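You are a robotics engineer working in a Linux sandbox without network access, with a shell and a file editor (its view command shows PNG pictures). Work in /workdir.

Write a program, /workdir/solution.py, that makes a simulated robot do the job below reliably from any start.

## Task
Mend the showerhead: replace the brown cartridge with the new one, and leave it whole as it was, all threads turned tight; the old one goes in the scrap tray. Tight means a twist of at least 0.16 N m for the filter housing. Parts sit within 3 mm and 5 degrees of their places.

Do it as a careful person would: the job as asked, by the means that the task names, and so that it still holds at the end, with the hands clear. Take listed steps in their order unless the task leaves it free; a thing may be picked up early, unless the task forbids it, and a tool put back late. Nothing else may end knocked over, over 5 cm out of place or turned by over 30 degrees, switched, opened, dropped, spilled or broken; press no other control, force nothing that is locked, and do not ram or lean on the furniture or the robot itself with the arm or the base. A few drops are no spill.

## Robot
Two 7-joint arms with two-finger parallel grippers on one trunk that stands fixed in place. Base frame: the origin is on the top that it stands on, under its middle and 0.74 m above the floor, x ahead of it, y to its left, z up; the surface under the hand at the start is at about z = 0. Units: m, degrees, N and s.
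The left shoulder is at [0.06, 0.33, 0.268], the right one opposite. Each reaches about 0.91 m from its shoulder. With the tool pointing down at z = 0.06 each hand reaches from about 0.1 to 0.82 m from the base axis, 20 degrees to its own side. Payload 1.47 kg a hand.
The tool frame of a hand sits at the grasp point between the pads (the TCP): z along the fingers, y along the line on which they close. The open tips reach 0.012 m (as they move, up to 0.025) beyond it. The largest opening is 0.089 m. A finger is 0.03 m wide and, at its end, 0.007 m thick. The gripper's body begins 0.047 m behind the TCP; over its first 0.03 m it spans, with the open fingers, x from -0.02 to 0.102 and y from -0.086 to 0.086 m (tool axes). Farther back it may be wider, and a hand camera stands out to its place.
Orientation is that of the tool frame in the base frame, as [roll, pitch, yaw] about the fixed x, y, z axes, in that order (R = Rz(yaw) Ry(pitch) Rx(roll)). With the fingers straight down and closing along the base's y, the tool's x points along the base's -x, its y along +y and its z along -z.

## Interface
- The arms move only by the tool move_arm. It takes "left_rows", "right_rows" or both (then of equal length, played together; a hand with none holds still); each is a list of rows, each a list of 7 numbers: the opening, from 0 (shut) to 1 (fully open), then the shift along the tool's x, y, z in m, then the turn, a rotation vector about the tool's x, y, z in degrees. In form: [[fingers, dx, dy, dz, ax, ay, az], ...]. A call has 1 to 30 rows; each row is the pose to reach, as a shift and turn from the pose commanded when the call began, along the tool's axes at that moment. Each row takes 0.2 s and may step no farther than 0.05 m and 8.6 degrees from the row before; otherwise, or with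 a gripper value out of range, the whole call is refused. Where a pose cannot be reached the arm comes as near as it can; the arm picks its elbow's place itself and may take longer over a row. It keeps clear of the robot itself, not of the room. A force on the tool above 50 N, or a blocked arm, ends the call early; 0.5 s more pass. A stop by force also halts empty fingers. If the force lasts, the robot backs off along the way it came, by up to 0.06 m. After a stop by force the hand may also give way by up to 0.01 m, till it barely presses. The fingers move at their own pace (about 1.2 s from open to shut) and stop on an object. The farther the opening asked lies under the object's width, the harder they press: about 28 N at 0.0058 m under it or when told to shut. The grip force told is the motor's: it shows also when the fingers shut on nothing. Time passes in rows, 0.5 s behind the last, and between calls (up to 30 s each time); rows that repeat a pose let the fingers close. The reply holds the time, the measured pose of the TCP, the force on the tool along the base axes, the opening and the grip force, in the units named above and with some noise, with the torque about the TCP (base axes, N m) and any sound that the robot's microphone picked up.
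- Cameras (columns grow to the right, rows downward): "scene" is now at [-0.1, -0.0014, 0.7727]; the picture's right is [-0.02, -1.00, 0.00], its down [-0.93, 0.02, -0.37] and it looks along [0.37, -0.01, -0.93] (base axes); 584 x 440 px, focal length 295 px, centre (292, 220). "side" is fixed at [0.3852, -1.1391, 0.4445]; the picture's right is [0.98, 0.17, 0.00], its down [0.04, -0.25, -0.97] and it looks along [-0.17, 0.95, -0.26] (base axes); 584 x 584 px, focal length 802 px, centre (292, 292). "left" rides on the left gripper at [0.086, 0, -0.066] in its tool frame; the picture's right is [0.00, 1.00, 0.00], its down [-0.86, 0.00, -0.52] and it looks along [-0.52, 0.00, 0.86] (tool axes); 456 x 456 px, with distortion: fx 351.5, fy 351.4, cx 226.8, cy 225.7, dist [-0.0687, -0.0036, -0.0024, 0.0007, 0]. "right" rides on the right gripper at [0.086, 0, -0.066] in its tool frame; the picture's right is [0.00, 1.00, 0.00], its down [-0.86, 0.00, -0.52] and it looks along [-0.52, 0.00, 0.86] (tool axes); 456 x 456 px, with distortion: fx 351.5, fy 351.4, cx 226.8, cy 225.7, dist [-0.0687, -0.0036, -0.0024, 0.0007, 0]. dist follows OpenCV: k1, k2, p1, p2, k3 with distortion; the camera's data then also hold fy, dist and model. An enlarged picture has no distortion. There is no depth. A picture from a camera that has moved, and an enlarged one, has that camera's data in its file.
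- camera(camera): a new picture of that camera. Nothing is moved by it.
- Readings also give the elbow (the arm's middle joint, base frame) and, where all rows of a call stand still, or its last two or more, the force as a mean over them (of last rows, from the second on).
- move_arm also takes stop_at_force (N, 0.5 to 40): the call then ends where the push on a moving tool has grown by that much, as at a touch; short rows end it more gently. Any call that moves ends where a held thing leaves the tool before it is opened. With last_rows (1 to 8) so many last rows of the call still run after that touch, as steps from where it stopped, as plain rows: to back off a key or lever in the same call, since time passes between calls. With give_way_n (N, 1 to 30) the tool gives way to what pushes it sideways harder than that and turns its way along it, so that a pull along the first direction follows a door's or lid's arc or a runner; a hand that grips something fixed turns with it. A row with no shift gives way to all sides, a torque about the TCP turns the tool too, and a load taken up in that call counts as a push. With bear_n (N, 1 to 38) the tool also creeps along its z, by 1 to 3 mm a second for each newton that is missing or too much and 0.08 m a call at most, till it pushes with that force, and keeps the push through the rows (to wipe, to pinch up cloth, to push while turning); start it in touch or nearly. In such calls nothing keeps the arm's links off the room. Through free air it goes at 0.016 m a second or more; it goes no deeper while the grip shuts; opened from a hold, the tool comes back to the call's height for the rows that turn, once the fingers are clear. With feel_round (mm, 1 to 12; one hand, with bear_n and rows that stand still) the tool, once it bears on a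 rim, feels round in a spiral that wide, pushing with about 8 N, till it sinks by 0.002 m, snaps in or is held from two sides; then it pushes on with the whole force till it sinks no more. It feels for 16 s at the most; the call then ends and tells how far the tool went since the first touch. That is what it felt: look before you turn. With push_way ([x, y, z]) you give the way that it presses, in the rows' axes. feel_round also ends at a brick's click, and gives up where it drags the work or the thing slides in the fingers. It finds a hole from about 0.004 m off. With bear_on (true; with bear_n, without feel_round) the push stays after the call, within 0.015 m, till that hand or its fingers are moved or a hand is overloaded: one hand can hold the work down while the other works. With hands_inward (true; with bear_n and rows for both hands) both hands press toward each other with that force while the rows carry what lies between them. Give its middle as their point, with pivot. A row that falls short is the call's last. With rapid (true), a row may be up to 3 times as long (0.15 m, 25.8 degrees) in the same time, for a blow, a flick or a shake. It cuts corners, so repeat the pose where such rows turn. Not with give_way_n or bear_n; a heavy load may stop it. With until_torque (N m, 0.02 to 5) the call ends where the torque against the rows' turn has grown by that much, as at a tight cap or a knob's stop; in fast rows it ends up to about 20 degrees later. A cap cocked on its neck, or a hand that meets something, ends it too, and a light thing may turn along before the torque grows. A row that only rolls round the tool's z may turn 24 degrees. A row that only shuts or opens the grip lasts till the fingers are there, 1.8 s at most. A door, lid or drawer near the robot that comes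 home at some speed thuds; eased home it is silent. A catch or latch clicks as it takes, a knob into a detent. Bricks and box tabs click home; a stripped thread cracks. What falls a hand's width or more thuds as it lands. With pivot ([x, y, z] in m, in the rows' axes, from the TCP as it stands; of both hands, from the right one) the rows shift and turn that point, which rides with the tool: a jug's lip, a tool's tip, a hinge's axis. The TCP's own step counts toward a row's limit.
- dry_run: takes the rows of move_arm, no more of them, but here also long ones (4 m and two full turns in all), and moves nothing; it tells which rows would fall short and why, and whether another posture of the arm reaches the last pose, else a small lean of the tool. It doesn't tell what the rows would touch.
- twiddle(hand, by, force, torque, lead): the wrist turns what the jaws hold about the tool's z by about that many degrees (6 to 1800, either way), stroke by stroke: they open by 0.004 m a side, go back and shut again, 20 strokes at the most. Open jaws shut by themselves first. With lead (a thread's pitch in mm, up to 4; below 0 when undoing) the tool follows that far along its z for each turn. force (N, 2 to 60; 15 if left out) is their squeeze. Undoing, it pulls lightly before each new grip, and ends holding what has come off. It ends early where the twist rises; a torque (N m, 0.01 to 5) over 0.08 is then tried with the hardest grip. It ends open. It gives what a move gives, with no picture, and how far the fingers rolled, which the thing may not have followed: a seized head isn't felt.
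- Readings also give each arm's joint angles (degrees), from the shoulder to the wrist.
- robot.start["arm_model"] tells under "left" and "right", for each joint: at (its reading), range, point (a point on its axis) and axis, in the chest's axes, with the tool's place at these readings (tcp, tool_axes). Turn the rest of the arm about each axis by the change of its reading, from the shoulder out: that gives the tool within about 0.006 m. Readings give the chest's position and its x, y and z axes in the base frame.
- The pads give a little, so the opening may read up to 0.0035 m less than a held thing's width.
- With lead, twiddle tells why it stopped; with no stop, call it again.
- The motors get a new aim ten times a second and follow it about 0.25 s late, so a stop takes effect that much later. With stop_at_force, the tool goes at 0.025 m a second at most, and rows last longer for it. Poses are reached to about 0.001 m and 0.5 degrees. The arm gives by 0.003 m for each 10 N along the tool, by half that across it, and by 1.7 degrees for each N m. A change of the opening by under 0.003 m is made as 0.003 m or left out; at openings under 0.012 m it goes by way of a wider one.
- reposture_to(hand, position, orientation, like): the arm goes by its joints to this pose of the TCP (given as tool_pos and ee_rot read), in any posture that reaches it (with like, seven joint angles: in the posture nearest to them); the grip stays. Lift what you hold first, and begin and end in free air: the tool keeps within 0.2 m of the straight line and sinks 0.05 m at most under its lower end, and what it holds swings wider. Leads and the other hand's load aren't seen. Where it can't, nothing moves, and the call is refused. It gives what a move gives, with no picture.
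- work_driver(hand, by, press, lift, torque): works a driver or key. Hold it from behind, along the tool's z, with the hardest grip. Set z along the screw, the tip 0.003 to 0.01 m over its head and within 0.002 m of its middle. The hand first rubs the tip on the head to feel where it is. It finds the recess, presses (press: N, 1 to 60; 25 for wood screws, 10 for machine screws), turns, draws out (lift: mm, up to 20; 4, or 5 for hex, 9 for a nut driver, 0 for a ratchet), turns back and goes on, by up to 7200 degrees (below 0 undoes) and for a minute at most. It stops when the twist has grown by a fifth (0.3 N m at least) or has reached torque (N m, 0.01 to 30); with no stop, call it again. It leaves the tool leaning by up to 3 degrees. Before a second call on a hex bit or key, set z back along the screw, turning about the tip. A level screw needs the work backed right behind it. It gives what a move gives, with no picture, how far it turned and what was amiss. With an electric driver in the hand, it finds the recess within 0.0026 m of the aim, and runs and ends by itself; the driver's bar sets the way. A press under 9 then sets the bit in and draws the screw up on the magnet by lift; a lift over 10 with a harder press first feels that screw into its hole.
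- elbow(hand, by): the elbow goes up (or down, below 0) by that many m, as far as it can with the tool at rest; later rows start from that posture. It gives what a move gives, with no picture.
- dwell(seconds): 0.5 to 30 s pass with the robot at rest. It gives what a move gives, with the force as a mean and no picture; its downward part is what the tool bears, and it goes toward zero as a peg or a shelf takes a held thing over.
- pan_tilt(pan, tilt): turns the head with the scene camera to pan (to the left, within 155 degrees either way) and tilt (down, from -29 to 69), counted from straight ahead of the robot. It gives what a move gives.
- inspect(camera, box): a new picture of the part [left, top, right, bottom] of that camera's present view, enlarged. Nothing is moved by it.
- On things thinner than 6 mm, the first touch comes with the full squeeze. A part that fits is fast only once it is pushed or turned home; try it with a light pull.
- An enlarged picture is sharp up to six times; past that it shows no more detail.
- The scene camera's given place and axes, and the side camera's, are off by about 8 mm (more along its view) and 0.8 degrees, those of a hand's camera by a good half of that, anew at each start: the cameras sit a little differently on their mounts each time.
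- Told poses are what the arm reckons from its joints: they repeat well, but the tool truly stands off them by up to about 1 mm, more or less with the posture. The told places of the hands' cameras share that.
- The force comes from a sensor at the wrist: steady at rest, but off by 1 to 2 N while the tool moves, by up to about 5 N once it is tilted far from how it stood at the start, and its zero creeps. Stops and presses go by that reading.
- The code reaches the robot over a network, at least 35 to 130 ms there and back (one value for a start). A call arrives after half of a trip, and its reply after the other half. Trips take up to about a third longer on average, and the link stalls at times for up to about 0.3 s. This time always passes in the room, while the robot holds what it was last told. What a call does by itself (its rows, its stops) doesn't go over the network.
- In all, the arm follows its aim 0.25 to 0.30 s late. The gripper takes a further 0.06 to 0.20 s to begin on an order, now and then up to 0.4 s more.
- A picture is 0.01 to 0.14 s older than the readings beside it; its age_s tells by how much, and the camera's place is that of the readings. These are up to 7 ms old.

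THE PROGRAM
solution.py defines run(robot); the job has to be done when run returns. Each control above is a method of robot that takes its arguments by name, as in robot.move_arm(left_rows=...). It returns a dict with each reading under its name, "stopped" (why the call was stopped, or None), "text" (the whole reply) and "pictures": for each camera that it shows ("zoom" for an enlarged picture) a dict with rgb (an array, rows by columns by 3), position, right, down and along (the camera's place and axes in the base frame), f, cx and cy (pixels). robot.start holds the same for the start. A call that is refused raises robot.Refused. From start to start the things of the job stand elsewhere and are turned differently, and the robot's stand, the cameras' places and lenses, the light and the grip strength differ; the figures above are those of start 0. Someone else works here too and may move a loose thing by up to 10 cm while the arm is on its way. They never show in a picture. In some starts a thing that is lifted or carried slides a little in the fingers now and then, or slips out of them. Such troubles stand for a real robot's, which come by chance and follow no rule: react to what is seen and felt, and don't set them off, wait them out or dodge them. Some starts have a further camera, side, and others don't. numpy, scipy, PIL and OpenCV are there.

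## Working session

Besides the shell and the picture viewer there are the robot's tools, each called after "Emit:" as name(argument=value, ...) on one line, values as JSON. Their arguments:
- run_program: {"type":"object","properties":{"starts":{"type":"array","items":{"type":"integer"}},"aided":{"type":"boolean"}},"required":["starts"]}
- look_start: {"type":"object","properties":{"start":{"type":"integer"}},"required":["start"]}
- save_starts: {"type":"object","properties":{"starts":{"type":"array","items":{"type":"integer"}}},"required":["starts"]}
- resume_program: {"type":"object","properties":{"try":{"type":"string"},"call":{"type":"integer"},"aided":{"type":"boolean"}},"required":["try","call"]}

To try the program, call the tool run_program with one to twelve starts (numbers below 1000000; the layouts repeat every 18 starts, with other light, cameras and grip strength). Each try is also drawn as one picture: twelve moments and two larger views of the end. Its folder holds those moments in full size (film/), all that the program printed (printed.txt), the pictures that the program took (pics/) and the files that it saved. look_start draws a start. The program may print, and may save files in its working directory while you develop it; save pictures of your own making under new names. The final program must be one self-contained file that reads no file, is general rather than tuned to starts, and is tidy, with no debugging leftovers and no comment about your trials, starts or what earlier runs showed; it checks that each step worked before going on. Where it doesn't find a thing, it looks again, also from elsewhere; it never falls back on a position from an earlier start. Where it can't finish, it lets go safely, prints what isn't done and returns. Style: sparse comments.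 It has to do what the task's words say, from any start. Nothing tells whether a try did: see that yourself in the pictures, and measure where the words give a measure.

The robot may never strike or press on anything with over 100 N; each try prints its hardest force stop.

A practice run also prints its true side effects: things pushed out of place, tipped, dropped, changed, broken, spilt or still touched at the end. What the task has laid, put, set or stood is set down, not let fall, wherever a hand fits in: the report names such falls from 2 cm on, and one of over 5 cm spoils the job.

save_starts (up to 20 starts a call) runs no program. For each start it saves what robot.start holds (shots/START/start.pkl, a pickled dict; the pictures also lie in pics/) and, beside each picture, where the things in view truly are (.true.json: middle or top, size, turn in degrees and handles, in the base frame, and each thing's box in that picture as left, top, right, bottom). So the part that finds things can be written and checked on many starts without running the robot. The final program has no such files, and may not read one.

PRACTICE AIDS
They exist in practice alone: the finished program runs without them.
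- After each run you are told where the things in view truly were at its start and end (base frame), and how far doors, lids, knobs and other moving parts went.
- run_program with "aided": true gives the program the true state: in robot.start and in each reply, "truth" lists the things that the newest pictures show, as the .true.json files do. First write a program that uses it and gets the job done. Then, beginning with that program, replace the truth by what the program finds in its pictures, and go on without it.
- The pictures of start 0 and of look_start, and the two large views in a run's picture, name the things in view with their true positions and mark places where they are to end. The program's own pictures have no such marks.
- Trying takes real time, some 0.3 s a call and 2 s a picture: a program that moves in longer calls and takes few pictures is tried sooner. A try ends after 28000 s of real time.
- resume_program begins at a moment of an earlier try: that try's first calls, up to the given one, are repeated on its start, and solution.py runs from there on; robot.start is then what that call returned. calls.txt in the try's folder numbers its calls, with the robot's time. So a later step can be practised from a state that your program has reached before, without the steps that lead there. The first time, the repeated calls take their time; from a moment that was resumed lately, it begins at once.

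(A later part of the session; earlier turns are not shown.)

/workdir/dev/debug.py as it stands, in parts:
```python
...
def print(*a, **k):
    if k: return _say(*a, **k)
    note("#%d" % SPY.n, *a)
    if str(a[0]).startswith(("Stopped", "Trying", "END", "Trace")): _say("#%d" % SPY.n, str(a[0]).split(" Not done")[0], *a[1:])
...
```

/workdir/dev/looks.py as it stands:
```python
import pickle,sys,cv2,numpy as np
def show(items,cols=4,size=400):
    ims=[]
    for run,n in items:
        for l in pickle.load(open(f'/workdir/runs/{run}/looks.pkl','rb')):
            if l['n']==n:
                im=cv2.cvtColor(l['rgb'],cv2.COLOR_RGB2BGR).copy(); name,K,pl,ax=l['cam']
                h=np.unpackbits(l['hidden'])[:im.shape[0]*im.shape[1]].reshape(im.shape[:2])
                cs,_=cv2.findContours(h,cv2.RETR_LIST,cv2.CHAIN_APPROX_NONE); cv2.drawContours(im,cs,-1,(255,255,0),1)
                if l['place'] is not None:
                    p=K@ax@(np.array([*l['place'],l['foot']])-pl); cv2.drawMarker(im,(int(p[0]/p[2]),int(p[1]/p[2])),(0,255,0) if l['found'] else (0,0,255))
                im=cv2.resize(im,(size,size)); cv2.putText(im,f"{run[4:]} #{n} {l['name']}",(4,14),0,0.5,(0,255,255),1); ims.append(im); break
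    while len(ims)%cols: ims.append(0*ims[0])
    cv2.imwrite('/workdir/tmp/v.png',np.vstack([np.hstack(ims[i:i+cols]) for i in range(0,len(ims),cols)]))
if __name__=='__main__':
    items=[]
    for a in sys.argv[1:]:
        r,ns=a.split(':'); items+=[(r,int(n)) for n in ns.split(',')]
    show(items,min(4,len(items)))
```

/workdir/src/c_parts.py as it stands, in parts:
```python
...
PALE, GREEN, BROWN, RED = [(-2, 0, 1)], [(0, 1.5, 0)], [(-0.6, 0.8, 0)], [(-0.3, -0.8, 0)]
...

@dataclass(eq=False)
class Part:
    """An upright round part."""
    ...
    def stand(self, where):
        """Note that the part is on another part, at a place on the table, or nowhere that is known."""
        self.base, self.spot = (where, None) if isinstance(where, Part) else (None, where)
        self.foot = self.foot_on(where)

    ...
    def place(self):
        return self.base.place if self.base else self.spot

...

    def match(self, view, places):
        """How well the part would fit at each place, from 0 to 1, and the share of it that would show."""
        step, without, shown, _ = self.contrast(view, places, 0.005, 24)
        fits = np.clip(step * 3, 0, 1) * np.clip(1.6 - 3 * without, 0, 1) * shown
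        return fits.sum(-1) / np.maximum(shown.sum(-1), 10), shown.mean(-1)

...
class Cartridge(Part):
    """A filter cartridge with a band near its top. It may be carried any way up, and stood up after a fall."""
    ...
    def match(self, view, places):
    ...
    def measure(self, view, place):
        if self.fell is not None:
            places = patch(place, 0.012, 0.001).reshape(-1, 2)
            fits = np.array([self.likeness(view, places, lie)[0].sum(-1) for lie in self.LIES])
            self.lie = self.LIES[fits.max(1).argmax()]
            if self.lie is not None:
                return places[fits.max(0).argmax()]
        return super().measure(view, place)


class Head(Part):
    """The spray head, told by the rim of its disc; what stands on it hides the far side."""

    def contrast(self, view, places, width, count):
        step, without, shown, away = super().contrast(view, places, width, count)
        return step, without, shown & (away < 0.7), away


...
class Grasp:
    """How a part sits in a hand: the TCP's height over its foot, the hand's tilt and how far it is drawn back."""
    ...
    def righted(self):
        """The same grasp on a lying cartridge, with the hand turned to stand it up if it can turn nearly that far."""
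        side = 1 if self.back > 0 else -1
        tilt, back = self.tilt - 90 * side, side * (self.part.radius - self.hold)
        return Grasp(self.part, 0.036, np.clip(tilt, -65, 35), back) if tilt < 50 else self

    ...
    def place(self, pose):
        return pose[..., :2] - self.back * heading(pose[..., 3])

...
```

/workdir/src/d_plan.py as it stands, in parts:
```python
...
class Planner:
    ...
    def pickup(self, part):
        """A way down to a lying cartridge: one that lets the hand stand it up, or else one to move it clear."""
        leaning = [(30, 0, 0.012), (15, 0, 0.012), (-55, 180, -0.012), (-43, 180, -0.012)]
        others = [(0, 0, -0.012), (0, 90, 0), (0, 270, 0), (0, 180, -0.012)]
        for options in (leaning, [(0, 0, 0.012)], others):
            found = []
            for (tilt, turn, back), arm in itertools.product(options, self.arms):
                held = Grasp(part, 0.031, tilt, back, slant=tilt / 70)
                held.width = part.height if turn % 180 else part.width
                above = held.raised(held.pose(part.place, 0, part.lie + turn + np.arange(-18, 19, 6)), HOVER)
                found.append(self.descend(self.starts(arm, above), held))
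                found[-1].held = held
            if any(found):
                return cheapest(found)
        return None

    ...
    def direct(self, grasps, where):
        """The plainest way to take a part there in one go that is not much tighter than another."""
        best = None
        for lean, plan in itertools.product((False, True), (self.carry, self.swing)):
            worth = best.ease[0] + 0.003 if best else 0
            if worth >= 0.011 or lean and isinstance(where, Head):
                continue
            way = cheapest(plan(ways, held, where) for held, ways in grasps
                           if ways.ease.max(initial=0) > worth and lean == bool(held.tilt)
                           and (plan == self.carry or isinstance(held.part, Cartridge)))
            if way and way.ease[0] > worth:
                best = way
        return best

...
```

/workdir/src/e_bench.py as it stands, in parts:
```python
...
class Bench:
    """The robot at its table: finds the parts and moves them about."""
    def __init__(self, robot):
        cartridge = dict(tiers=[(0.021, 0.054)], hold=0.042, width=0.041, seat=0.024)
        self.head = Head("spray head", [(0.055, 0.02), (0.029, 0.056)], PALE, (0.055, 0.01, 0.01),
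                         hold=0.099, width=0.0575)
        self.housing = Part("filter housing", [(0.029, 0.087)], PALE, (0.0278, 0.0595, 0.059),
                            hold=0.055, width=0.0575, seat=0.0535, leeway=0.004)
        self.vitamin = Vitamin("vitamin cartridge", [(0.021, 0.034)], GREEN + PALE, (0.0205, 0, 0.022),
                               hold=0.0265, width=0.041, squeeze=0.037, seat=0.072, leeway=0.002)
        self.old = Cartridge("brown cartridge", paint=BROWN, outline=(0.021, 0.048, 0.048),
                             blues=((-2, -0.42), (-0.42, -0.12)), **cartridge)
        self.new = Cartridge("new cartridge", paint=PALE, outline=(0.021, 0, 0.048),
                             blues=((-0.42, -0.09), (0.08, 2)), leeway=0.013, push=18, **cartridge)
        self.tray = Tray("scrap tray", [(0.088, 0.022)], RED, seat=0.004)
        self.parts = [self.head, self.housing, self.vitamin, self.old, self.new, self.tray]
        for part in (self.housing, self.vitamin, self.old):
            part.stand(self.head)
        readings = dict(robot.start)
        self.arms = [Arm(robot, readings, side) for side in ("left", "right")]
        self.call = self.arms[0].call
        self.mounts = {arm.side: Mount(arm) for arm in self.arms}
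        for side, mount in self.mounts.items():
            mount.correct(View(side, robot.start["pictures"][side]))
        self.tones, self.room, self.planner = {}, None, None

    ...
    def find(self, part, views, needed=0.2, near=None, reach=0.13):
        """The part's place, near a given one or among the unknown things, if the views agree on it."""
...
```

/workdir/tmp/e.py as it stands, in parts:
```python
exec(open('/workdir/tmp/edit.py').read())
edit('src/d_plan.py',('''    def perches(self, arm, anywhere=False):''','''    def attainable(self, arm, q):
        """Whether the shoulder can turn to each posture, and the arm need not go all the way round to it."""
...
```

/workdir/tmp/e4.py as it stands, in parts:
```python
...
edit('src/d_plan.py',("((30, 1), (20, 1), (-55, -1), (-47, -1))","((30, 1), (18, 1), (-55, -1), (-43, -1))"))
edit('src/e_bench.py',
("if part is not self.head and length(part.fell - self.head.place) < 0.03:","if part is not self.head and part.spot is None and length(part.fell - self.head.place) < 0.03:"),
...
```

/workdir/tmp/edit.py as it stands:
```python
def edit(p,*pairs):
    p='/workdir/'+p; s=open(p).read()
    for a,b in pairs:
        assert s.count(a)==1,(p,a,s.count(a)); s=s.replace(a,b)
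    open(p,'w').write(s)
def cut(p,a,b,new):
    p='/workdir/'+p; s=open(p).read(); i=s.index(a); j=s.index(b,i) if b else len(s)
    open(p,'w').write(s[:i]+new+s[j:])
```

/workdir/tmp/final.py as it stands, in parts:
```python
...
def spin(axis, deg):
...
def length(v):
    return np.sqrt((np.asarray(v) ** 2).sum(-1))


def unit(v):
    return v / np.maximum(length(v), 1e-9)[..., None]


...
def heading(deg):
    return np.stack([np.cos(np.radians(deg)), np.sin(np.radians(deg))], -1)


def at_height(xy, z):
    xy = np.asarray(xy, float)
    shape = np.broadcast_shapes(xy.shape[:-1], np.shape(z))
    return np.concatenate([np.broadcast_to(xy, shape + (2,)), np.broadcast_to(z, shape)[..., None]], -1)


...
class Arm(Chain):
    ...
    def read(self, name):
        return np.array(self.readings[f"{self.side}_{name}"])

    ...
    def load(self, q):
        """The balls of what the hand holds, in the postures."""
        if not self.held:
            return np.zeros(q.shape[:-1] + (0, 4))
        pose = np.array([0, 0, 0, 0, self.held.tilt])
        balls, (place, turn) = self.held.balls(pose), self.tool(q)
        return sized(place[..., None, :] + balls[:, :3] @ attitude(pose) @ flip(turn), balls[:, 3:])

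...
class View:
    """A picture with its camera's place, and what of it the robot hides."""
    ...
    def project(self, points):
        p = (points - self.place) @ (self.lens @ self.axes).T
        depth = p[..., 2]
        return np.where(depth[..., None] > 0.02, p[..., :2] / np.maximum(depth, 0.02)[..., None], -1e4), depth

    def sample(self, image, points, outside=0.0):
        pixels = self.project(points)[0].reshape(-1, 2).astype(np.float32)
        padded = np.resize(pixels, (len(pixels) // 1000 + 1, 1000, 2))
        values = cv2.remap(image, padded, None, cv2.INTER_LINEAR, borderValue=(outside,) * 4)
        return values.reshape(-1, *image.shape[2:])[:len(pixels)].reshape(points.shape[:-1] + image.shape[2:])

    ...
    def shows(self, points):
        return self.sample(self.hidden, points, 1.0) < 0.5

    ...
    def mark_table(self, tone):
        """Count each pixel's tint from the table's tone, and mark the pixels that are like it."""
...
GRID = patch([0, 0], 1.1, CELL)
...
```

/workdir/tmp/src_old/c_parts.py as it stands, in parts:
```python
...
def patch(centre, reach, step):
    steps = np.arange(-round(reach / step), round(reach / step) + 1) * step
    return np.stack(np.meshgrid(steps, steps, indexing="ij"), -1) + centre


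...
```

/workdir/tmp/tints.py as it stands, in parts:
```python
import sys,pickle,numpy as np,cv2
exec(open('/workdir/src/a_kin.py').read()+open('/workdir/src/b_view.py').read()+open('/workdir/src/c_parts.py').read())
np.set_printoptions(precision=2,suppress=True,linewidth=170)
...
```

```bash
cd /workdir && python dev/looks.py 050_start208:532,535,537,544,547,561,563,565,569,574,578,590 && grep -n "filter housing', \[[^]]*0.02[89]\], 90" runs/*/log.txt | cut -d: -f1 | uniq
```

```text
runs/039_start70/log.txt
runs/050_start208/log.txt
```

View /workdir/tmp/v.png

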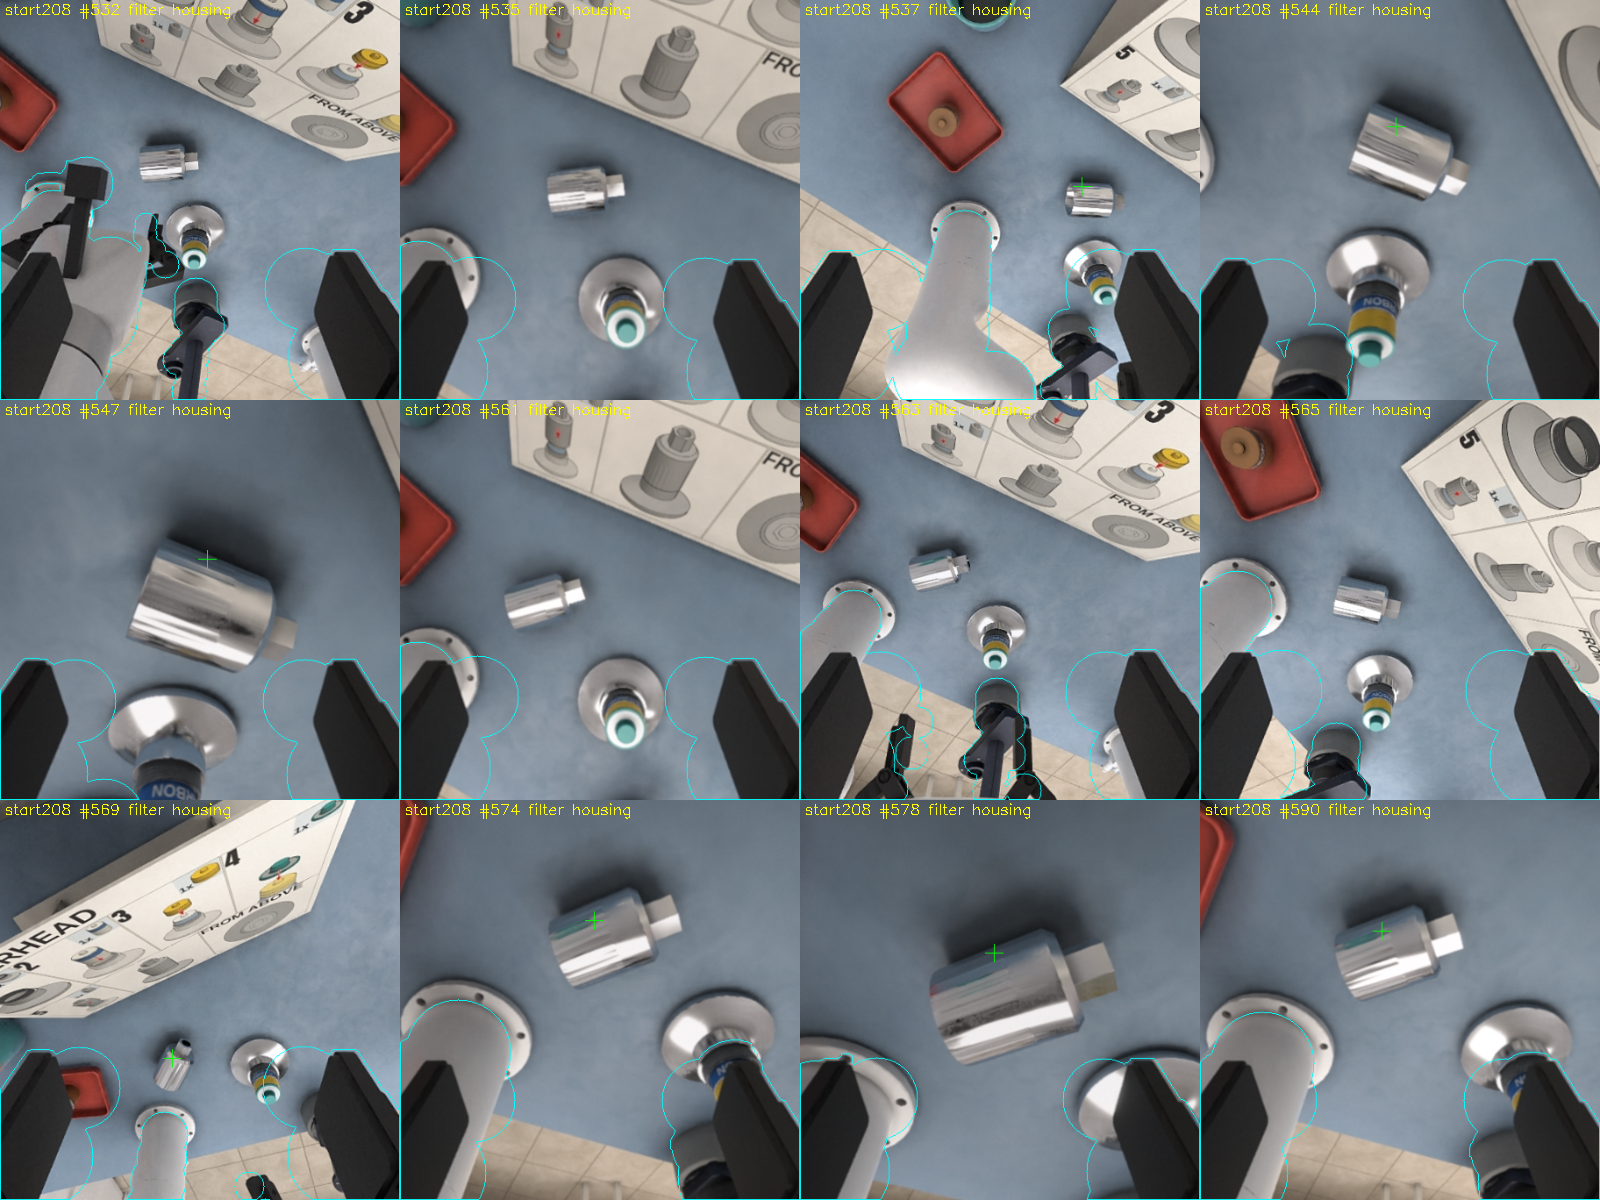

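```bash
cd /workdir && cat dev/relook.py dev/fell.py dev/topple.py dev/simlie.py dev/resume.py dev/load.py | cut -c1-240
```

```text
"""re-run locate on saved looks: python dev/relook.py 'glob' [part name]"""
from load import *
import glob
g=globals(); source(g)
class Bare(Job):
    def __init__(s):
        orig=Bench.__init__; Bench.__init__=lambda self,r,parts:setattr(self,'parts',parts); Job.__init__(s,None); Bench.__init__=orig
        s.room=type('R',(),dict(top=np.ones(GRID.shape[:2],bool)))
def view_of(l):
    name,K,pl,ax=l['cam']; v=View(name,dict(f=K[0,0],fy=K[1,1],cx=K[0,2],cy=K[1,2],position=pl,right=ax[0],down=ax[1],along=ax[2],rgb=l['rgb']))
    v.hidden=np.float32(np.unpackbits(l['hidden'])[:v.hidden.size].reshape(v.hidden.shape)); v.mark_table(l['tone']); return v
def true_of(l,name):
    for t in l['truth'] or []:
        if t['name']==name and ('centre' in t or name=='scrap tray'): return np.array(t.get('centre') or t['top']),t
    return None,None
if __name__=='__main__':
    rng=np.random.default_rng(0)
    for f in sorted(glob.glob(f'/workdir/runs/{sys.argv[1]}/looks.pkl')):
        out=[]
        for l in pickle.load(open(f,'rb')):
            for name in ([sys.argv[2]] if len(sys.argv)>2 else [l['name']]):
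                if len(sys.argv)<4 and name!=l['name']: continue
                c,t=true_of(l,name)
                if c is None or l['tone'] is None: continue
                b=Bare(); part=[p for p in b.parts if p.name==name][0]
                if name not in('spray head','scrap tray') and c[2]>part.height*0.6: continue
                v=view_of(l)
                if not v.shows(at_height(c[:2],part.height)) and name!='spray head': continue
                for p in b.parts: p.stand(None)
                near=c[:2]+rng.normal(0,0.003,2); part.stand(near); ok=b.locate(part,[v],near=near)
                e=(part.place-c[:2])*1000
                out.append('#%d z%.2f %s'%(l['n'],v.place[2],'%.1f'%length(e) if ok else 'MISS'))
        print(f.split('/')[-2],'; '.join(out)[:1500])
import pickle,sys,cv2,numpy as np
rows=[]
for a in sys.argv[1:]:
    d=pickle.load(open(f'/workdir/runs/{a}.pkl','rb')); t=d['truths'][d['part']]; ims=[]
    for v in d['views'][:5]:
        name,K,pl,ax=v['cam']; p=K@ax@(np.array(t['centre'])-pl); u,w=(p[:2]/p[2]).astype(int)
        im=cv2.copyMakeBorder(cv2.cvtColor(v['rgb'],cv2.COLOR_RGB2BGR),400,400,400,400,0)
        u,w=np.clip([u,w],-200,650); im=cv2.resize(im[w+330:w+470,u+330:u+470],(280,280),interpolation=cv2.INTER_CUBIC)
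        cv2.putText(im,'%s z%.2f d%.2f'%(a[4:],pl[2],np.linalg.norm(pl[:2]-t['centre'][:2])),(3,12),0,0.4,(0,255,255),1); ims.append(im)
    rows.append(np.hstack(ims+[0*ims[0]]*(5-len(ims))))
cv2.imwrite('/workdir/tmp/v.png',np.vstack(rows))

# ---- practice only: let the cartridges fall on purpose, to exercise the recovery
import os
RNG = np.random.default_rng(os.getpid() + int(time.time()))
PLAN = {"brown cartridge": list(RNG.choice(["head", "mid"], 1)) + ["mid"], "new cartridge": ["start", str(RNG.choice(["head", "mid"]))]}
_deliver = Bench.deliver
def deliver(self, arm, where):
    part = arm.held.part
    if PLAN.get(part.name) and isinstance(where, Part):
        kind = PLAN[part.name].pop(0)
        way = self.planner.carriage(arm, where)
        if way and not way.onward:
            if part.place is not None: self.lift(arm)
            n = 1 if kind == "start" or (kind == "head" and part is self.old) else 2 if kind == "mid" else 3
            for pose in way.stops[0, 1:1 + n]: arm.reach(pose, step=0.02)
            if kind != "head":
                z = arm.held.hold + 0.025
                for tilt, zz in itertools.product(RNG.permutation([-52, 45]), (z, z + 0.03, arm.pose[2])):
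                    goal = arm.pose * [1, 1, 0, 1, 0] + [0, 0, zz, 0, arm.held.tilt + tilt]
                    if self.planner.here(arm).to(goal[None], (), arm.held): arm.go(goal); break
            note("#%d DROPPED" % SPY.n, part.name, kind, arm.pose)
            arm.grip(0.055); arm.call("dwell", seconds=3); arm.held.width = 1
            arm.check_load()
    return _deliver(self, arm, where)
Bench.deliver = deliver
wrap_method(Planner, "pickup", lambda s, a, r, t: note("#%d pickup" % SPY.n, a[0].lie, r and (r.arm.side, r.held.tilt, "ease %.3f" % r.ease[0]), "%.1fs" % t))
class Done(Exception): pass
def put_on_vitamin(self): raise Trouble("test over")
Job.put_on_vitamin = put_on_vitamin
_pickup, RELAY = Planner.pickup, {"brown cartridge": RNG.random() < 0.8, "new cartridge": RNG.random() < 0.8}
def pickup(self, part):
    if RELAY[part.name]:
        self.starts = lambda arm, poses, at=(): Planner.starts(self, arm, poses, at)[:0 if poses[0, 4] else None]
    try: return _pickup(self, part)
    finally: vars(self).pop("starts", None)
Planner.pickup = pickup
_take = Bench.take
def take(arm, held, grasp):
    _take(arm, held, grasp)
    if held.part.lie is not None:
        RELAY[held.part.name] = False; note("#%d took lying" % SPY.n, held.tilt, held.width, held.back, arm.read("finger_gap"))
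Bench.take = staticmethod(take)
"""offline: how often a lying cartridge gets stood up. python dev/simlie.py layouts"""
import sys; L=[int(x) for x in sys.argv[1:]]; sys.argv=['x']
exec(open('/workdir/dev/sim.py').read().split("if __name__")[0].replace("wrapm(Planner,'route',routed)","").replace("(V or t>8 or not r or r.ease[0]<0.006)","False"))
rng=np.random.default_rng(0)
for n in L:
    job=job_for(n); job.screw_on=lambda: job.release(job.over_housing()[0]); job.unscrew=lambda:(job.make_room(),job.screw_on())
    for name,step in job.steps()[:4]: step()
    P,new=job.planner,job.new; a,b=new.place,job.head.place; q0=dict(job.arms[0].robot.q); res=[]
    for trial in range(10):
        while True:
            place=a+(b-a)*rng.random()+rng.normal(0,0.04,2); new.stand(None)
            if P.space(place[None])[0]>0.024: break
        job.arms[0].robot.q=dict(q0); job.call('dwell')
        for x in job.arms: x.held=None; x.tare()
        new.stand(place); new.fell=place; new.lie=rng.uniform(0,360); s=''; t=time.process_time()
        try:
            for k in range(4):
                lie=new.lie; arm=job.persist(job.fetch,new,job.head,tries=2); held=arm.held; yaw=arm.pose[3]
                s+='%d'%held.tilt if held.tilt else 'r'
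                job.persist(job.deliver,arm,None,tries=2)
                if held.tilt: s+='+'; break
                new.lie=lie+arm.pose[3]-yaw
        except Trouble as e: s+='!'+str(e)[:14]
        res.append(s+'(%.0fs)'%(time.process_time()-t))
    print(n,*res)
"""python dev/resume.py RUN CALL STEP -> tmp/res.py, to be given to mk.sh"""
import sys,pickle,base64,zlib,numpy as np
run,n,step=sys.argv[1],int(sys.argv[2]),int(sys.argv[3])
trail,rv,model=pickle.load(open(f'/workdir/runs/{run}/trail.pkl','rb')); seen={}
for k,l,r,tr in trail:
    if k>n: break
    seen.update(tr)
blob=base64.b64encode(zlib.compress(pickle.dumps((rv,model,seen)))).decode()
open('/workdir/tmp/res.py','w').write(f'''
import base64, zlib
RV, MODEL, SEEN = pickle.loads(zlib.decompress(base64.b64decode("{blob}")))
_init = Job.__init__
def init(job, robot):
    pics = {{c: robot.camera(camera=c)["pictures"][c] for c in ("left", "right")}}
    robot.start = dict(robot.rd, arm_model=MODEL, pictures=pics)
    _init(job, robot)
    job.room = Room.__new__(Room); vars(job.room).update(RV); job.room.clear(); job.tones["scene"] = np.zeros(3); job.top = 0.131
    for p in job.parts:
        t = SEEN.get(p.name)
        if t:
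            c = np.array(t["centre"][:2]); on = p is not job.head and length(c - SEEN["spray head"]["centre"][:2]) < 0.01
            p.stand(job.head if on else job.tray if p is job.old and length(c - SEEN["scrap tray"]["centre"][:2]) < 0.03 else c)
    job.planner = Planner(job.arms, job.room, job.parts); job.planner.chart(); JOBS.append(job)
Job.__init__ = init
_steps = Job.steps
Job.steps = lambda job: _steps(job)[{step}:{sys.argv[4] if len(sys.argv)>4 else ''}]
''')
import pickle,sys,numpy as np,glob
sys.path.insert(0,'/workdir/dev')
from lay import LAY
np.set_printoptions(precision=4,suppress=True,linewidth=170)
def source(g,names=None):
    for f in sorted(glob.glob('/workdir/src/*.py')):
        if names is None or f.split('/')[-1][0] in names: exec(compile(open(f).read(),f,'exec'),g)
class Fake:
    def __init__(s,start): s.start=start
def survey(n):
    return pickle.load(open(f'/workdir/data/survey{n}.pkl','rb'))
```

```bash
cd /workdir && cp -r src bak/src_050 && python - <<'E'
exec(open('tmp/edit.py').read())
cut('src/c_parts.py','@dataclass(eq=False)\nclass Cartridge(Part):','    def match(self, view, places):\n        fit, shown = super().match(view, places)\n        if self.fell','''def lathe(*outline):
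    """Evenly strewn points, and their normals, on a round body with an outline of (radius, height)."""
    rows = []
    for a, b in zip(np.array(outline), np.array(outline[1:])):
        out, up = unit(b - a)[::-1] * [1, -1]
        for radius, z in np.linspace(a, b, 2 * round(length(b - a) / 0.006) + 1)[1::2]:
            ways = heading(np.linspace(0, 360, round(radius / 0.00175), endpoint=False))
            rows.append(np.hstack([at_height(radius * ways, z), at_height(out * ways, up)]))
    return np.hsplit(np.concatenate(rows), 2)


@dataclass(eq=False)
class Roller(Part):
    """A part that can be stood up again after a fall. A zone of its skin near the top tells its ends apart."""

    blues: tuple = ()       # the range of blueness of its body and of that zone

    LIES = [None, *range(0, 360, 10)]

    def telling(self, rays, normals):
        """The share of each point of the skin that looks toward the camera and stands out from the table."""
        return np.maximum((rays * normals).sum(-1), 0)

    def likeness(self, view, places, lie):
        """For body and zone: the area that shows in its colour less that which shows the table, and all that shows."""
        turn = np.eye(3) if lie is None else spin(2, lie) @ spin(1, 90)
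        points = at_height(places, self.MIDDLE if lie is None else self.radius)[:, None] + self.SKIN @ turn.T
        rays, zones = view.place - points, np.column_stack([~self.ZONE, self.ZONE])
        area = self.telling(unit(rays), self.NORMALS @ turn.T) / length(rays) ** 2 * view.shows(points)
        (least, most), (blue, green, _) = (zones @ self.blues).T, np.moveaxis(view.sample(view.tint, points), -1, 0)
        right = (blue > least) & (blue < most) & (abs(green) < 0.25)
        return (area * (right - view.sample(view.table, points))) @ zones, area @ zones

''')
edit('src/c_parts.py',
("places = patch(place, 0.012, 0.001).reshape(-1, 2)","places = patch(place, self.height / 4, self.height / 48).reshape(-1, 2)"),
('''class Head(Part):''','''class Cartridge(Roller):
    """A filter cartridge, with a band near its top. It may be carried any way up."""

    MIDDLE = 0.024
    SKIN, NORMALS = lathe((0, -0.024), (0.021, -0.024), (0.021, 0.024), (0, 0.024))
    ZONE = abs(SKIN[:, 2] - 0.013) < 0.006


class Housing(Roller):
    """The chrome housing, with a nut on top. Only where it mirrors what is above does it look unlike the table."""

    MIDDLE = 0.033
    SKIN, NORMALS = lathe((0.029, -0.033), (0.029, 0.0265), (0.023, 0.033), (0.0125, 0.033), (0.0125, 0.054))
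    ZONE = SKIN[:, 2] > 0.034

    def telling(self, rays, normals):
        facing = super().telling(rays, normals)
        return facing * np.clip(4 * (2 * facing * normals[..., 2] - rays[..., 2]), 0, 1)


class Head(Part):'''),
('"""The same grasp on a lying cartridge, with','"""The same grasp on a lying part, with'),
("return Grasp(self.part, 0.036, np.clip(tilt, -65, 35), back) if tilt < 50 else self",
 "return Grasp(self.part, self.part.MIDDLE + abs(self.back), np.clip(tilt, -65, 35), back) if tilt < 50 else self"))
edit('src/e_bench.py',
('''        self.housing = Part("filter housing", [(0.029, 0.087)], PALE, (0.0278, 0.0595, 0.059),
                            hold=0.055, width=0.0575, seat=0.0535, leeway=0.004)''',
'''        self.housing = Housing("filter housing", [(0.029, 0.087)], PALE, (0.0278, 0.0595, 0.059), hold=0.055,
                               width=0.0575, squeeze=0.051, seat=0.0535, leeway=0.004, blues=((-2, -0.12),) * 2)'''))
edit('src/d_plan.py',
('"""A way down to a lying cartridge: one','"""A way down to a lying part: one'),
("others = [(0, 0, -0.012), (0, 90, 0), (0, 270, 0), (0, 180, -0.012)]",
 "others = [(0, 0, -0.012), (0, 180, -0.012)] + [(0, turn, 0) for turn in (90, 270) if part.height < 0.07]"),
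("and (plan == self.carry or isinstance(held.part, Cartridge)))","and (plan == self.carry or isinstance(held.part, Cartridge) or abs(held.tilt) > 30))"))
E
cat > dev/relie.py <<'E'
"""python dev/relie.py SRCDIR 'part name' lying|upright : find with fell set, on stored looks"""
import pickle,sys,glob,time,numpy as np
g=globals()
for f in sorted(glob.glob(f'/workdir/{sys.argv[1]}/*.py')): exec(compile(open(f).read(),f,'exec'),g)
def bare():
    b=Bench.__new__(Bench)
    class R: start={'pictures':{}}
    A,M=g['Arm'],g['Mount']
    class FA:
        def __init__(s,*a): s.side=a[2]; s.call=None
    class FM:
        def __init__(s,a): pass
        def correct(s,v): pass
    V=g['View']; g['Arm'],g['Mount'],g['View']=FA,FM,lambda *a:None; R.start['pictures']=dict(left=0,right=0)
    Bench.__init__(b,R); g['Arm'],g['Mount'],g['View']=A,M,V
    b.room=type('R',(),dict(top=np.ones(GRID.shape[:2],bool)))
    for p in b.parts: p.stand(None)
    return b
def view_of(l):
    name,K,pl,ax=l['cam']; v=View(name,dict(f=K[0,0],fy=K[1,1],cx=K[0,2],cy=K[1,2],position=pl,right=ax[0],down=ax[1],along=ax[2],rgb=l['rgb']))
    v.hidden=np.float32(np.unpackbits(l['hidden'])[:v.hidden.size].reshape(v.hidden.shape)); v.mark_table(l['tone']); return v
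def cases(name,lying,pat='*'):
    for f in sorted(glob.glob(f'/workdir/runs/{pat}/looks.pkl')):
        for l in pickle.load(open(f,'rb')):
            t=[t for t in l.get('truth') or [] if t['name']==name and 'centre' in t]
            if t and l.get('tone') is not None and l['name']==name and 0<t[0]['centre'][2]<0.046 and (80<(t[0].get('tilt') or 0)<100)==lying and (lying or not t[0].get('tilt')):
                yield f.split('/')[-2],l,t[0]
if __name__=='__main__':
    name,lying=sys.argv[2],sys.argv[3]=='lying'; rng=np.random.default_rng(0); out=[]
    every=int(sys.argv[4]) if len(sys.argv)>4 else 1
    for i,(run,l,t) in enumerate(cases(name,lying)):
        if i%every: continue
        b=bare(); part=[p for p in b.parts if p.name==name][0]; c=np.array(t['centre'][:2]); v=view_of(l)
        for x in l['truth']:
            if x['name']=='spray head' and 'centre' in x: b.head.stand(np.array(x['centre'][:2]))
        if not v.shows(at_height(c,0.04)): continue
        part.fell=near=c+rng.normal(0,0.02,2); t0=time.time(); r=b.find(part,[v],near=near)
        if r is None: out.append(f'{run[4:]}#{l["n"]} z{v.place[2]:.2f} MISS'); continue
        e=r-c
        if part.lie is not None:
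            h=heading(part.lie); out.append(f'{run[4:]}#{l["n"]} z{v.place[2]:.2f} lie {part.lie} al {1000*e@h:.0f} ac {1000*e@(h[::-1]*[-1,1]):.0f}')
        else: out.append(f'{run[4:]}#{l["n"]} z{v.place[2]:.2f} UP {1000*length(e):.0f}')
    if len(sys.argv)>5: pickle.dump(out,open(sys.argv[5],'wb')); print(len(out),sum('MISS' in o for o in out),'miss',sum('UP' in o for o in out),'up')
    else: print('; '.join(out)); print('%.1fs'%(time.time()-t0))
E
python dev/relie.py src 'filter housing' lying
```

```text
start208#532 z0.49 lie 310 al -10 ac 1; start208#535 z0.41 lie 310 al -6 ac -3; start208#537 z0.49 lie 320 al -15 ac 3; start208#544 z0.25 lie 300 al -14 ac 6; start208#547 z0.17 lie 310 al -12 ac 3; start208#561 z0.40 lie 320 al -5 ac -1; start208#563 z0.49 lie 320 al -11 ac 3; start208#565 z0.42 lie 320 al -9 ac -3; start208#569 z0.49 lie 320 al -10 ac 8; start208#574 z0.25 lie 320 al -9 ac 6; start208#578 z0.17 lie 310 al -7 ac -4; start208#590 z0.25 lie 320 al -7 ac 8; start208#592 z0.18 lie 320 al -7 ac -1; start208#604 z0.25 lie 320 al -8 ac -1; start208#608 z0.18 lie 310 al -12 ac -4; start208#622 z0.25 lie 320 al -8 ac 7; start208#626 z0.18 lie 320 al -6 ac -0; start208#640 z0.25 lie 310 al -7 ac -5; start208#644 z0.18 lie 310 al -7 ac -3; start208#658 z0.25 lie 310 al -8 ac -4; start208#660 z0.18 lie 300 al -9 ac -4; start208#672 z0.25 lie 300 al -8 ac -1; start208#676 z0.18 lie 300 al -9 ac -3; start208#688 z0.25 lie 300 al -7 ac -2; start208#692 z0.17 lie 300 al -7 ac -2
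1.2s
```

```bash
cd /workdir && cat > tmp/ov.py <<'E'
import sys; sys.argv=['x','src']; __name__='m'
exec(open('/workdir/dev/relie.py').read())
ims=[]
for run,l,t in list(cases('filter housing',True))[:16:2]+list(cases('filter housing',True))[9:16:2]:
    b=bare(); part=b.housing; c=np.array(t['centre'][:2]); v=view_of(l); part.fell=c; r=b.find(part,[v],near=c)
    lie=part.lie; turn=spin(2,lie)@spin(1,90); p=c-0.0105*heading(lie)
    pts=at_height(p,0.029)+part.SKIN@turn.T; rays=v.place-pts; w=part.telling(unit(rays),part.NORMALS@turn.T)
    im=cv2.cvtColor(v.rgb,cv2.COLOR_RGB2BGR).copy(); right=(v.tint[...,0]<-0.12)&(abs(v.tint[...,1])<0.25)
    im[...,1][right]=255; im[...,2][v.table>0]=0
    S=4; im=cv2.resize(im,None,fx=S,fy=S,interpolation=cv2.INTER_NEAREST); px=v.project(pts)[0]
    for q,ww in zip(px,w):
        if ww>0: cv2.circle(im,tuple(np.int32((q+0.5)*S)),1+int(3*ww),(0,0,255),-1)
    u=np.int32(px.mean(0)*S); R=int(0.07*351*S/length(rays).mean()); im=cv2.copyMakeBorder(im,R,R,R,R,0)
    ims.append(cv2.resize(im[u[1]:u[1]+2*R,u[0]:u[0]+2*R],(300,300),interpolation=cv2.INTER_AREA))
cv2.imwrite('/workdir/tmp/v.png',np.vstack([np.hstack(ims[i:i+4]) for i in (0,4,8)]))
E
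python tmp/ov.py
```

```text
(no output)
```

View /workdir/tmp/v.png

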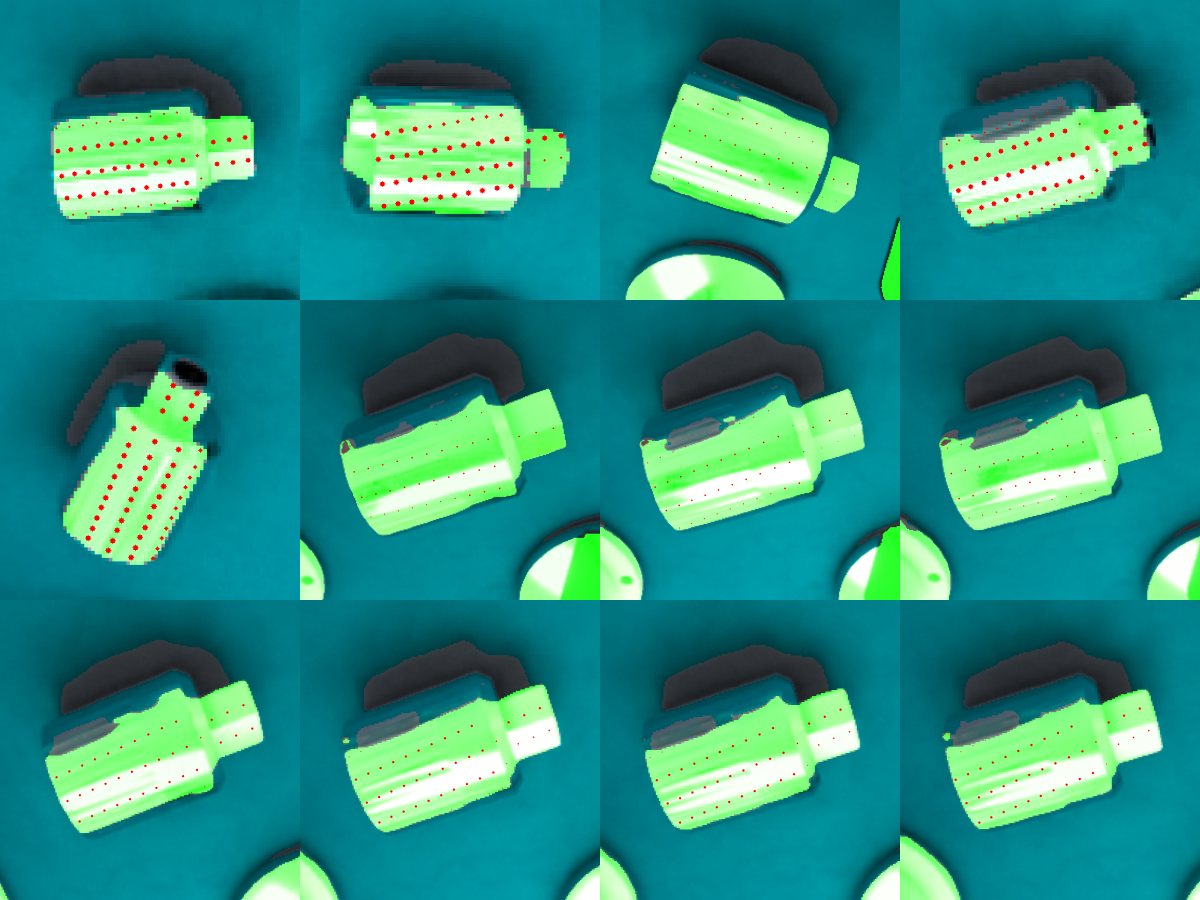

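```bash
cd /workdir && python - <<'E'
exec(open('tmp/edit.py').read())
edit('src/c_parts.py',
("round(radius / 0.00175)","round(radius / 0.0011)"),
("np.clip(4 * (2 * facing * normals[..., 2] - rays[..., 2]), 0, 1)","np.clip(1 + 2.5 * (2 * facing * normals[..., 2] - rays[..., 2]), 0, 1)"),
("return places[fits.max(0).argmax()]","return places[fits[fits.max(1).argmax()] >= fits.max() - 0.02 * abs(fits.max())].mean(0)"))
E
python dev/relie.py src 'filter housing' lying; python dev/relie.py src 'filter housing' upright 6 | cut -c1-2500
```

```text
start208#532 z0.49 lie 310 al -10 ac -0; start208#535 z0.41 lie 310 al -9 ac 2; start208#537 z0.49 lie 310 al -14 ac 2; start208#544 z0.25 lie 310 al -9 ac 1; start208#547 z0.17 lie 310 al -12 ac 3; start208#561 z0.40 lie 320 al -9 ac 0; start208#563 z0.49 lie 320 al -11 ac -1; start208#565 z0.42 lie 320 al -11 ac -0; start208#569 z0.49 lie 320 al -11 ac 2; start208#574 z0.25 lie 320 al -8 ac 0; start208#578 z0.17 lie 320 al -9 ac 0; start208#590 z0.25 lie 320 al -9 ac 2; start208#592 z0.18 lie 310 al -9 ac 0; start208#604 z0.25 lie 310 al -10 ac -0; start208#608 z0.18 lie 310 al -11 ac -0; start208#622 z0.25 lie 310 al -10 ac -1; start208#626 z0.18 lie 310 al -9 ac 1; start208#640 z0.25 lie 310 al -10 ac -2; start208#644 z0.18 lie 310 al -10 ac 2; start208#658 z0.25 lie 310 al -9 ac 0; start208#660 z0.18 lie 310 al -9 ac 0; start208#672 z0.25 lie 300 al -10 ac -1; start208#676 z0.18 lie 310 al -10 ac 2; start208#688 z0.25 lie 300 al -9 ac -3; start208#692 z0.17 lie 300 al -10 ac 2
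1.6s
start17#449 z0.26 UP 2; start0#439 z0.18 lie 350 al 10 ac -2; start17#521 z0.18 lie 310 al 9 ac 2; start19#547 z0.18 lie 150 al 7 ac -6; start21#570 z0.19 lie 170 al 7 ac -6; start27#145 z0.26 lie 100 al 3 ac 3; start29#150 z0.25 UP 0; start32#192 z0.25 UP 2; start33#503 z0.18 lie 70 al 6 ac -5; start40#416 z0.26 UP 1; start38#232 z0.25 UP 0; start41#225 z0.25 UP 1; start43#175 z0.25 lie 210 al 5 ac 1; start47#144 z0.25 UP 0; start52#160 z0.25 lie 300 al 4 ac 1; start62#225 z0.26 UP 1; start71#159 z0.26 UP 1; start81#154 z0.26 UP 2; start42#148 z0.26 UP 1; start39#182 z0.26 UP 2; start52#162 z0.25 UP 2; start47#149 z0.26 UP 0; start110#458 z0.26 UP 0; start111#159 z0.26 UP 1; start113#530 z0.17 UP 16; start121#444 z0.25 lie 160 al 8 ac 12; start123#507 z0.26 UP 1; start132#415 z0.26 UP 1; start135#159 z0.25 lie 180 al 1 ac 5; start137#150 z0.26 UP 1; start139#207 z0.25 UP 2; start141#197 z0.26 UP 1; start134#245 z0.26 UP 0; start143#511 z0.45 UP 3; start145#225 z0.26 lie 80 al 5 ac -7; start147#163 z0.26 UP 1; start149#260 z0.25 lie 110 al 5 ac -2; start154#212 z0.25 UP 1; start167#208 z0.26 UP 3; start208#509 z0.25 UP 1
1.5s
```

```bash
cd /workdir && python - <<'E'
exec(open('tmp/edit.py').read())
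edit('src/c_parts.py',("    SKIN, NORMALS = lathe((0.029, -0.033), (0.029, 0.0265), (0.023, 0.033), (0.0125, 0.033), (0.0125, 0.054))",
"    SKIN, NORMALS = lathe((.029, -.033), (.029, .0265), (.023, .033), (.0125, .033), (.0125, .054), (.0065, .054))"))
E
cat > tmp/sc.py <<'E'
import sys; sys.argv=['x','src']; __name__='m'
exec(open('/workdir/dev/relie.py').read())
for lying,every in ((True,2),(False,6)):
  for run,l,t in list(cases('filter housing',lying))[::every]:
    b=bare(); part=b.housing; c=np.array(t['centre'][:2]); v=view_of(l)
    if not v.shows(at_height(c,0.04)): continue
    places=patch(c,0.024,0.002).reshape(-1,2); R=[part.likeness(v,places,lie) for lie in part.LIES]
    f=np.array([r[0].sum(-1) for r in R]); i=f[0].argmax(); k,j=np.unravel_index(f[1:].argmax(),f[1:].shape); k+=1
    m=Part.match(part,v,places)[0].max()
    print(lying,run[4:],'z%.2f'%v.place[2],'lie/up %.2f'%(f[k,j]/f[0,i]),'up',(R[0][0][i]/R[0][1][i]).round(2),'lie',(R[k][0][j]/R[k][1][j]).round(2),'ring %.2f'%m)
E
python tmp/sc.py
```

```text
True start208 z0.49 lie/up 1.53 up [0.87 0.95] lie [0.97 1.  ] ring 0.79
True start208 z0.49 lie/up 1.31 up [1. 1.] lie [1.   0.98] ring 0.74
True start208 z0.17 lie/up 1.42 up [0.78 0.62] lie [1. 1.] ring 0.81
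True start208 z0.49 lie/up 1.55 up [0.69 1.  ] lie [0.84 1.  ] ring 0.73
True start208 z0.49 lie/up 1.53 up [0.79 1.  ] lie [0.94 1.  ] ring 0.77
True start208 z0.17 lie/up 1.74 up [0.65 0.4 ] lie [0.9 1. ] ring 0.71
True start208 z0.18 lie/up 1.97 up [0.43 0.62] lie [0.87 1.  ] ring 0.73
True start208 z0.18 lie/up 1.99 up [0.44 0.61] lie [0.86 1.  ] ring 0.75
True start208 z0.18 lie/up 1.89 up [0.49 0.62] lie [0.91 1.  ] ring 0.72
True start208 z0.18 lie/up 1.69 up [0.55 0.62] lie [0.9 1. ] ring 0.73
True start208 z0.18 lie/up 1.79 up [0.7  0.21] lie [0.96 1.  ] ring 0.77
True start208 z0.18 lie/up 1.82 up [0.7 0.2] lie [0.94 1.  ] ring 0.73
True start208 z0.17 lie/up 1.82 up [0.69 0.21] lie [0.97 1.  ] ring 0.81
False start17 z0.26 lie/up 0.75 up [1. 1.] lie [ 0.82 -1.  ] ring 1.00
False start0 z0.18 lie/up 0.93 up [1. 1.] lie [0.97 1.  ] ring 0.87
False start17 z0.18 lie/up 0.87 up [1. 1.] lie [0.92 0.71] ring 0.88
False start19 z0.18 lie/up 0.83 up [0.99 1.  ] lie [0.81 1.  ] ring 0.88
False start21 z0.19 lie/up 0.82 up [0.96 1.  ] lie [0.84 0.63] ring 0.89
False start27 z0.26 lie/up 0.80 up [1. 1.] lie [0.78 0.12] ring 1.00
False start29 z0.25 lie/up 0.80 up [0.99 1.  ] lie [ 0.83 -0.36] ring 0.94
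False start32 z0.25 lie/up 0.79 up [1. 1.] lie [ 0.85 -1.  ] ring 1.00
False start33 z0.18 lie/up 0.99 up [1. 1.] lie [0.96 1.  ] ring 0.88
False start40 z0.26 lie/up 0.79 up [1. 1.] lie [ 0.88 -1.  ] ring 1.00
False start38 z0.25 lie/up 0.74 up [0.99 1.  ] lie [ 0.81 -0.92] ring 1.00
False start41 z0.25 lie/up 0.75 up [1. 1.] lie [ 0.73 -0.47] ring 0.98
False start43 z0.25 lie/up 0.80 up [0.99 1.  ] lie [ 0.86 -0.52] ring 1.00
False start47 z0.25 lie/up 0.78 up [0.99 1.  ] lie [ 0.86 -1.  ] ring 0.96
False start52 z0.25 lie/up 0.79 up [0.98 1.  ] lie [ 0.87 -1.  ] ring 1.00
False start62 z0.26 lie/up 0.76 up [1. 1.] lie [ 0.74 -0.31] ring 0.98
False start71 z0.26 lie/up 0.74 up [1. 1.] lie [ 0.82 -1.  ] ring 1.00
False start81 z0.26 lie/up 0.77 up [0.98 1.  ] lie [ 0.86 -1.  ] ring 1.00
False start42 z0.26 lie/up 0.76 up [1. 1.] lie [ 0.79 -0.32] ring 1.00
False start39 z0.26 lie/up 0.77 up [0.98 1.  ] lie [ 0.83 -0.94] ring 1.00
False start52 z0.25 lie/up 0.79 up [0.98 1.  ] lie [ 0.86 -1.  ] ring 1.00
False start47 z0.26 lie/up 0.78 up [0.99 1.  ] lie [ 0.86 -1.  ] ring 0.96
False start110 z0.26 lie/up 0.79 up [1. 1.] lie [ 0.81 -0.81] ring 1.00
False start111 z0.26 lie/up 0.76 up [1. 1.] lie [ 0.83 -0.9 ] ring 1.00
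False start113 z0.17 lie/up 0.81 up [0.98 1.  ] lie [0.86 1.  ] ring 0.88
False start121 z0.25 lie/up 1.04 up [1. 1.] lie [0.95 1.  ] ring 0.80
False start123 z0.26 lie/up 0.78 up [1. 1.] lie [ 0.8  -0.39] ring 1.00
False start132 z0.26 lie/up 0.77 up [1. 1.] lie [ 0.78 -0.31] ring 1.00
False start135 z0.25 lie/up 0.81 up [1. 1.] lie [ 0.83 -0.47] ring 1.00
False start137 z0.26 lie/up 0.80 up [0.99 1.  ] lie [ 0.83 -0.51] ring 0.97
False start139 z0.25 lie/up 0.72 up [0.99 1.  ] lie [ 0.77 -0.65] ring 0.99
False start141 z0.26 lie/up 0.74 up [0.98 1.  ] lie [ 0.79 -0.75] ring 1.00
False start134 z0.26 lie/up 0.77 up [1. 1.] lie [ 0.84 -0.86] ring 1.00
False start143 z0.45 lie/up 0.72 up [0.99 1.  ] lie [ 0.73 -1.  ] ring 1.00
False start145 z0.26 lie/up 0.81 up [0.99 1.  ] lie [ 0.83 -0.53] ring 1.00
False start147 z0.26 lie/up 0.75 up [0.99 1.  ] lie [ 0.81 -0.7 ] ring 0.98
False start149 z0.25 lie/up 0.79 up [1. 1.] lie [ 0.84 -0.56] ring 1.00
False start154 z0.25 lie/up 0.78 up [0.99 1.  ] lie [ 0.84 -0.91] ring 1.00
False start167 z0.26 lie/up 0.79 up [1. 1.] lie [ 0.84 -1.  ] ring 1.00
False start208 z0.25 lie/up 0.78 up [0.99 1.  ] lie [ 0.84 -0.69] ring 1.00
```

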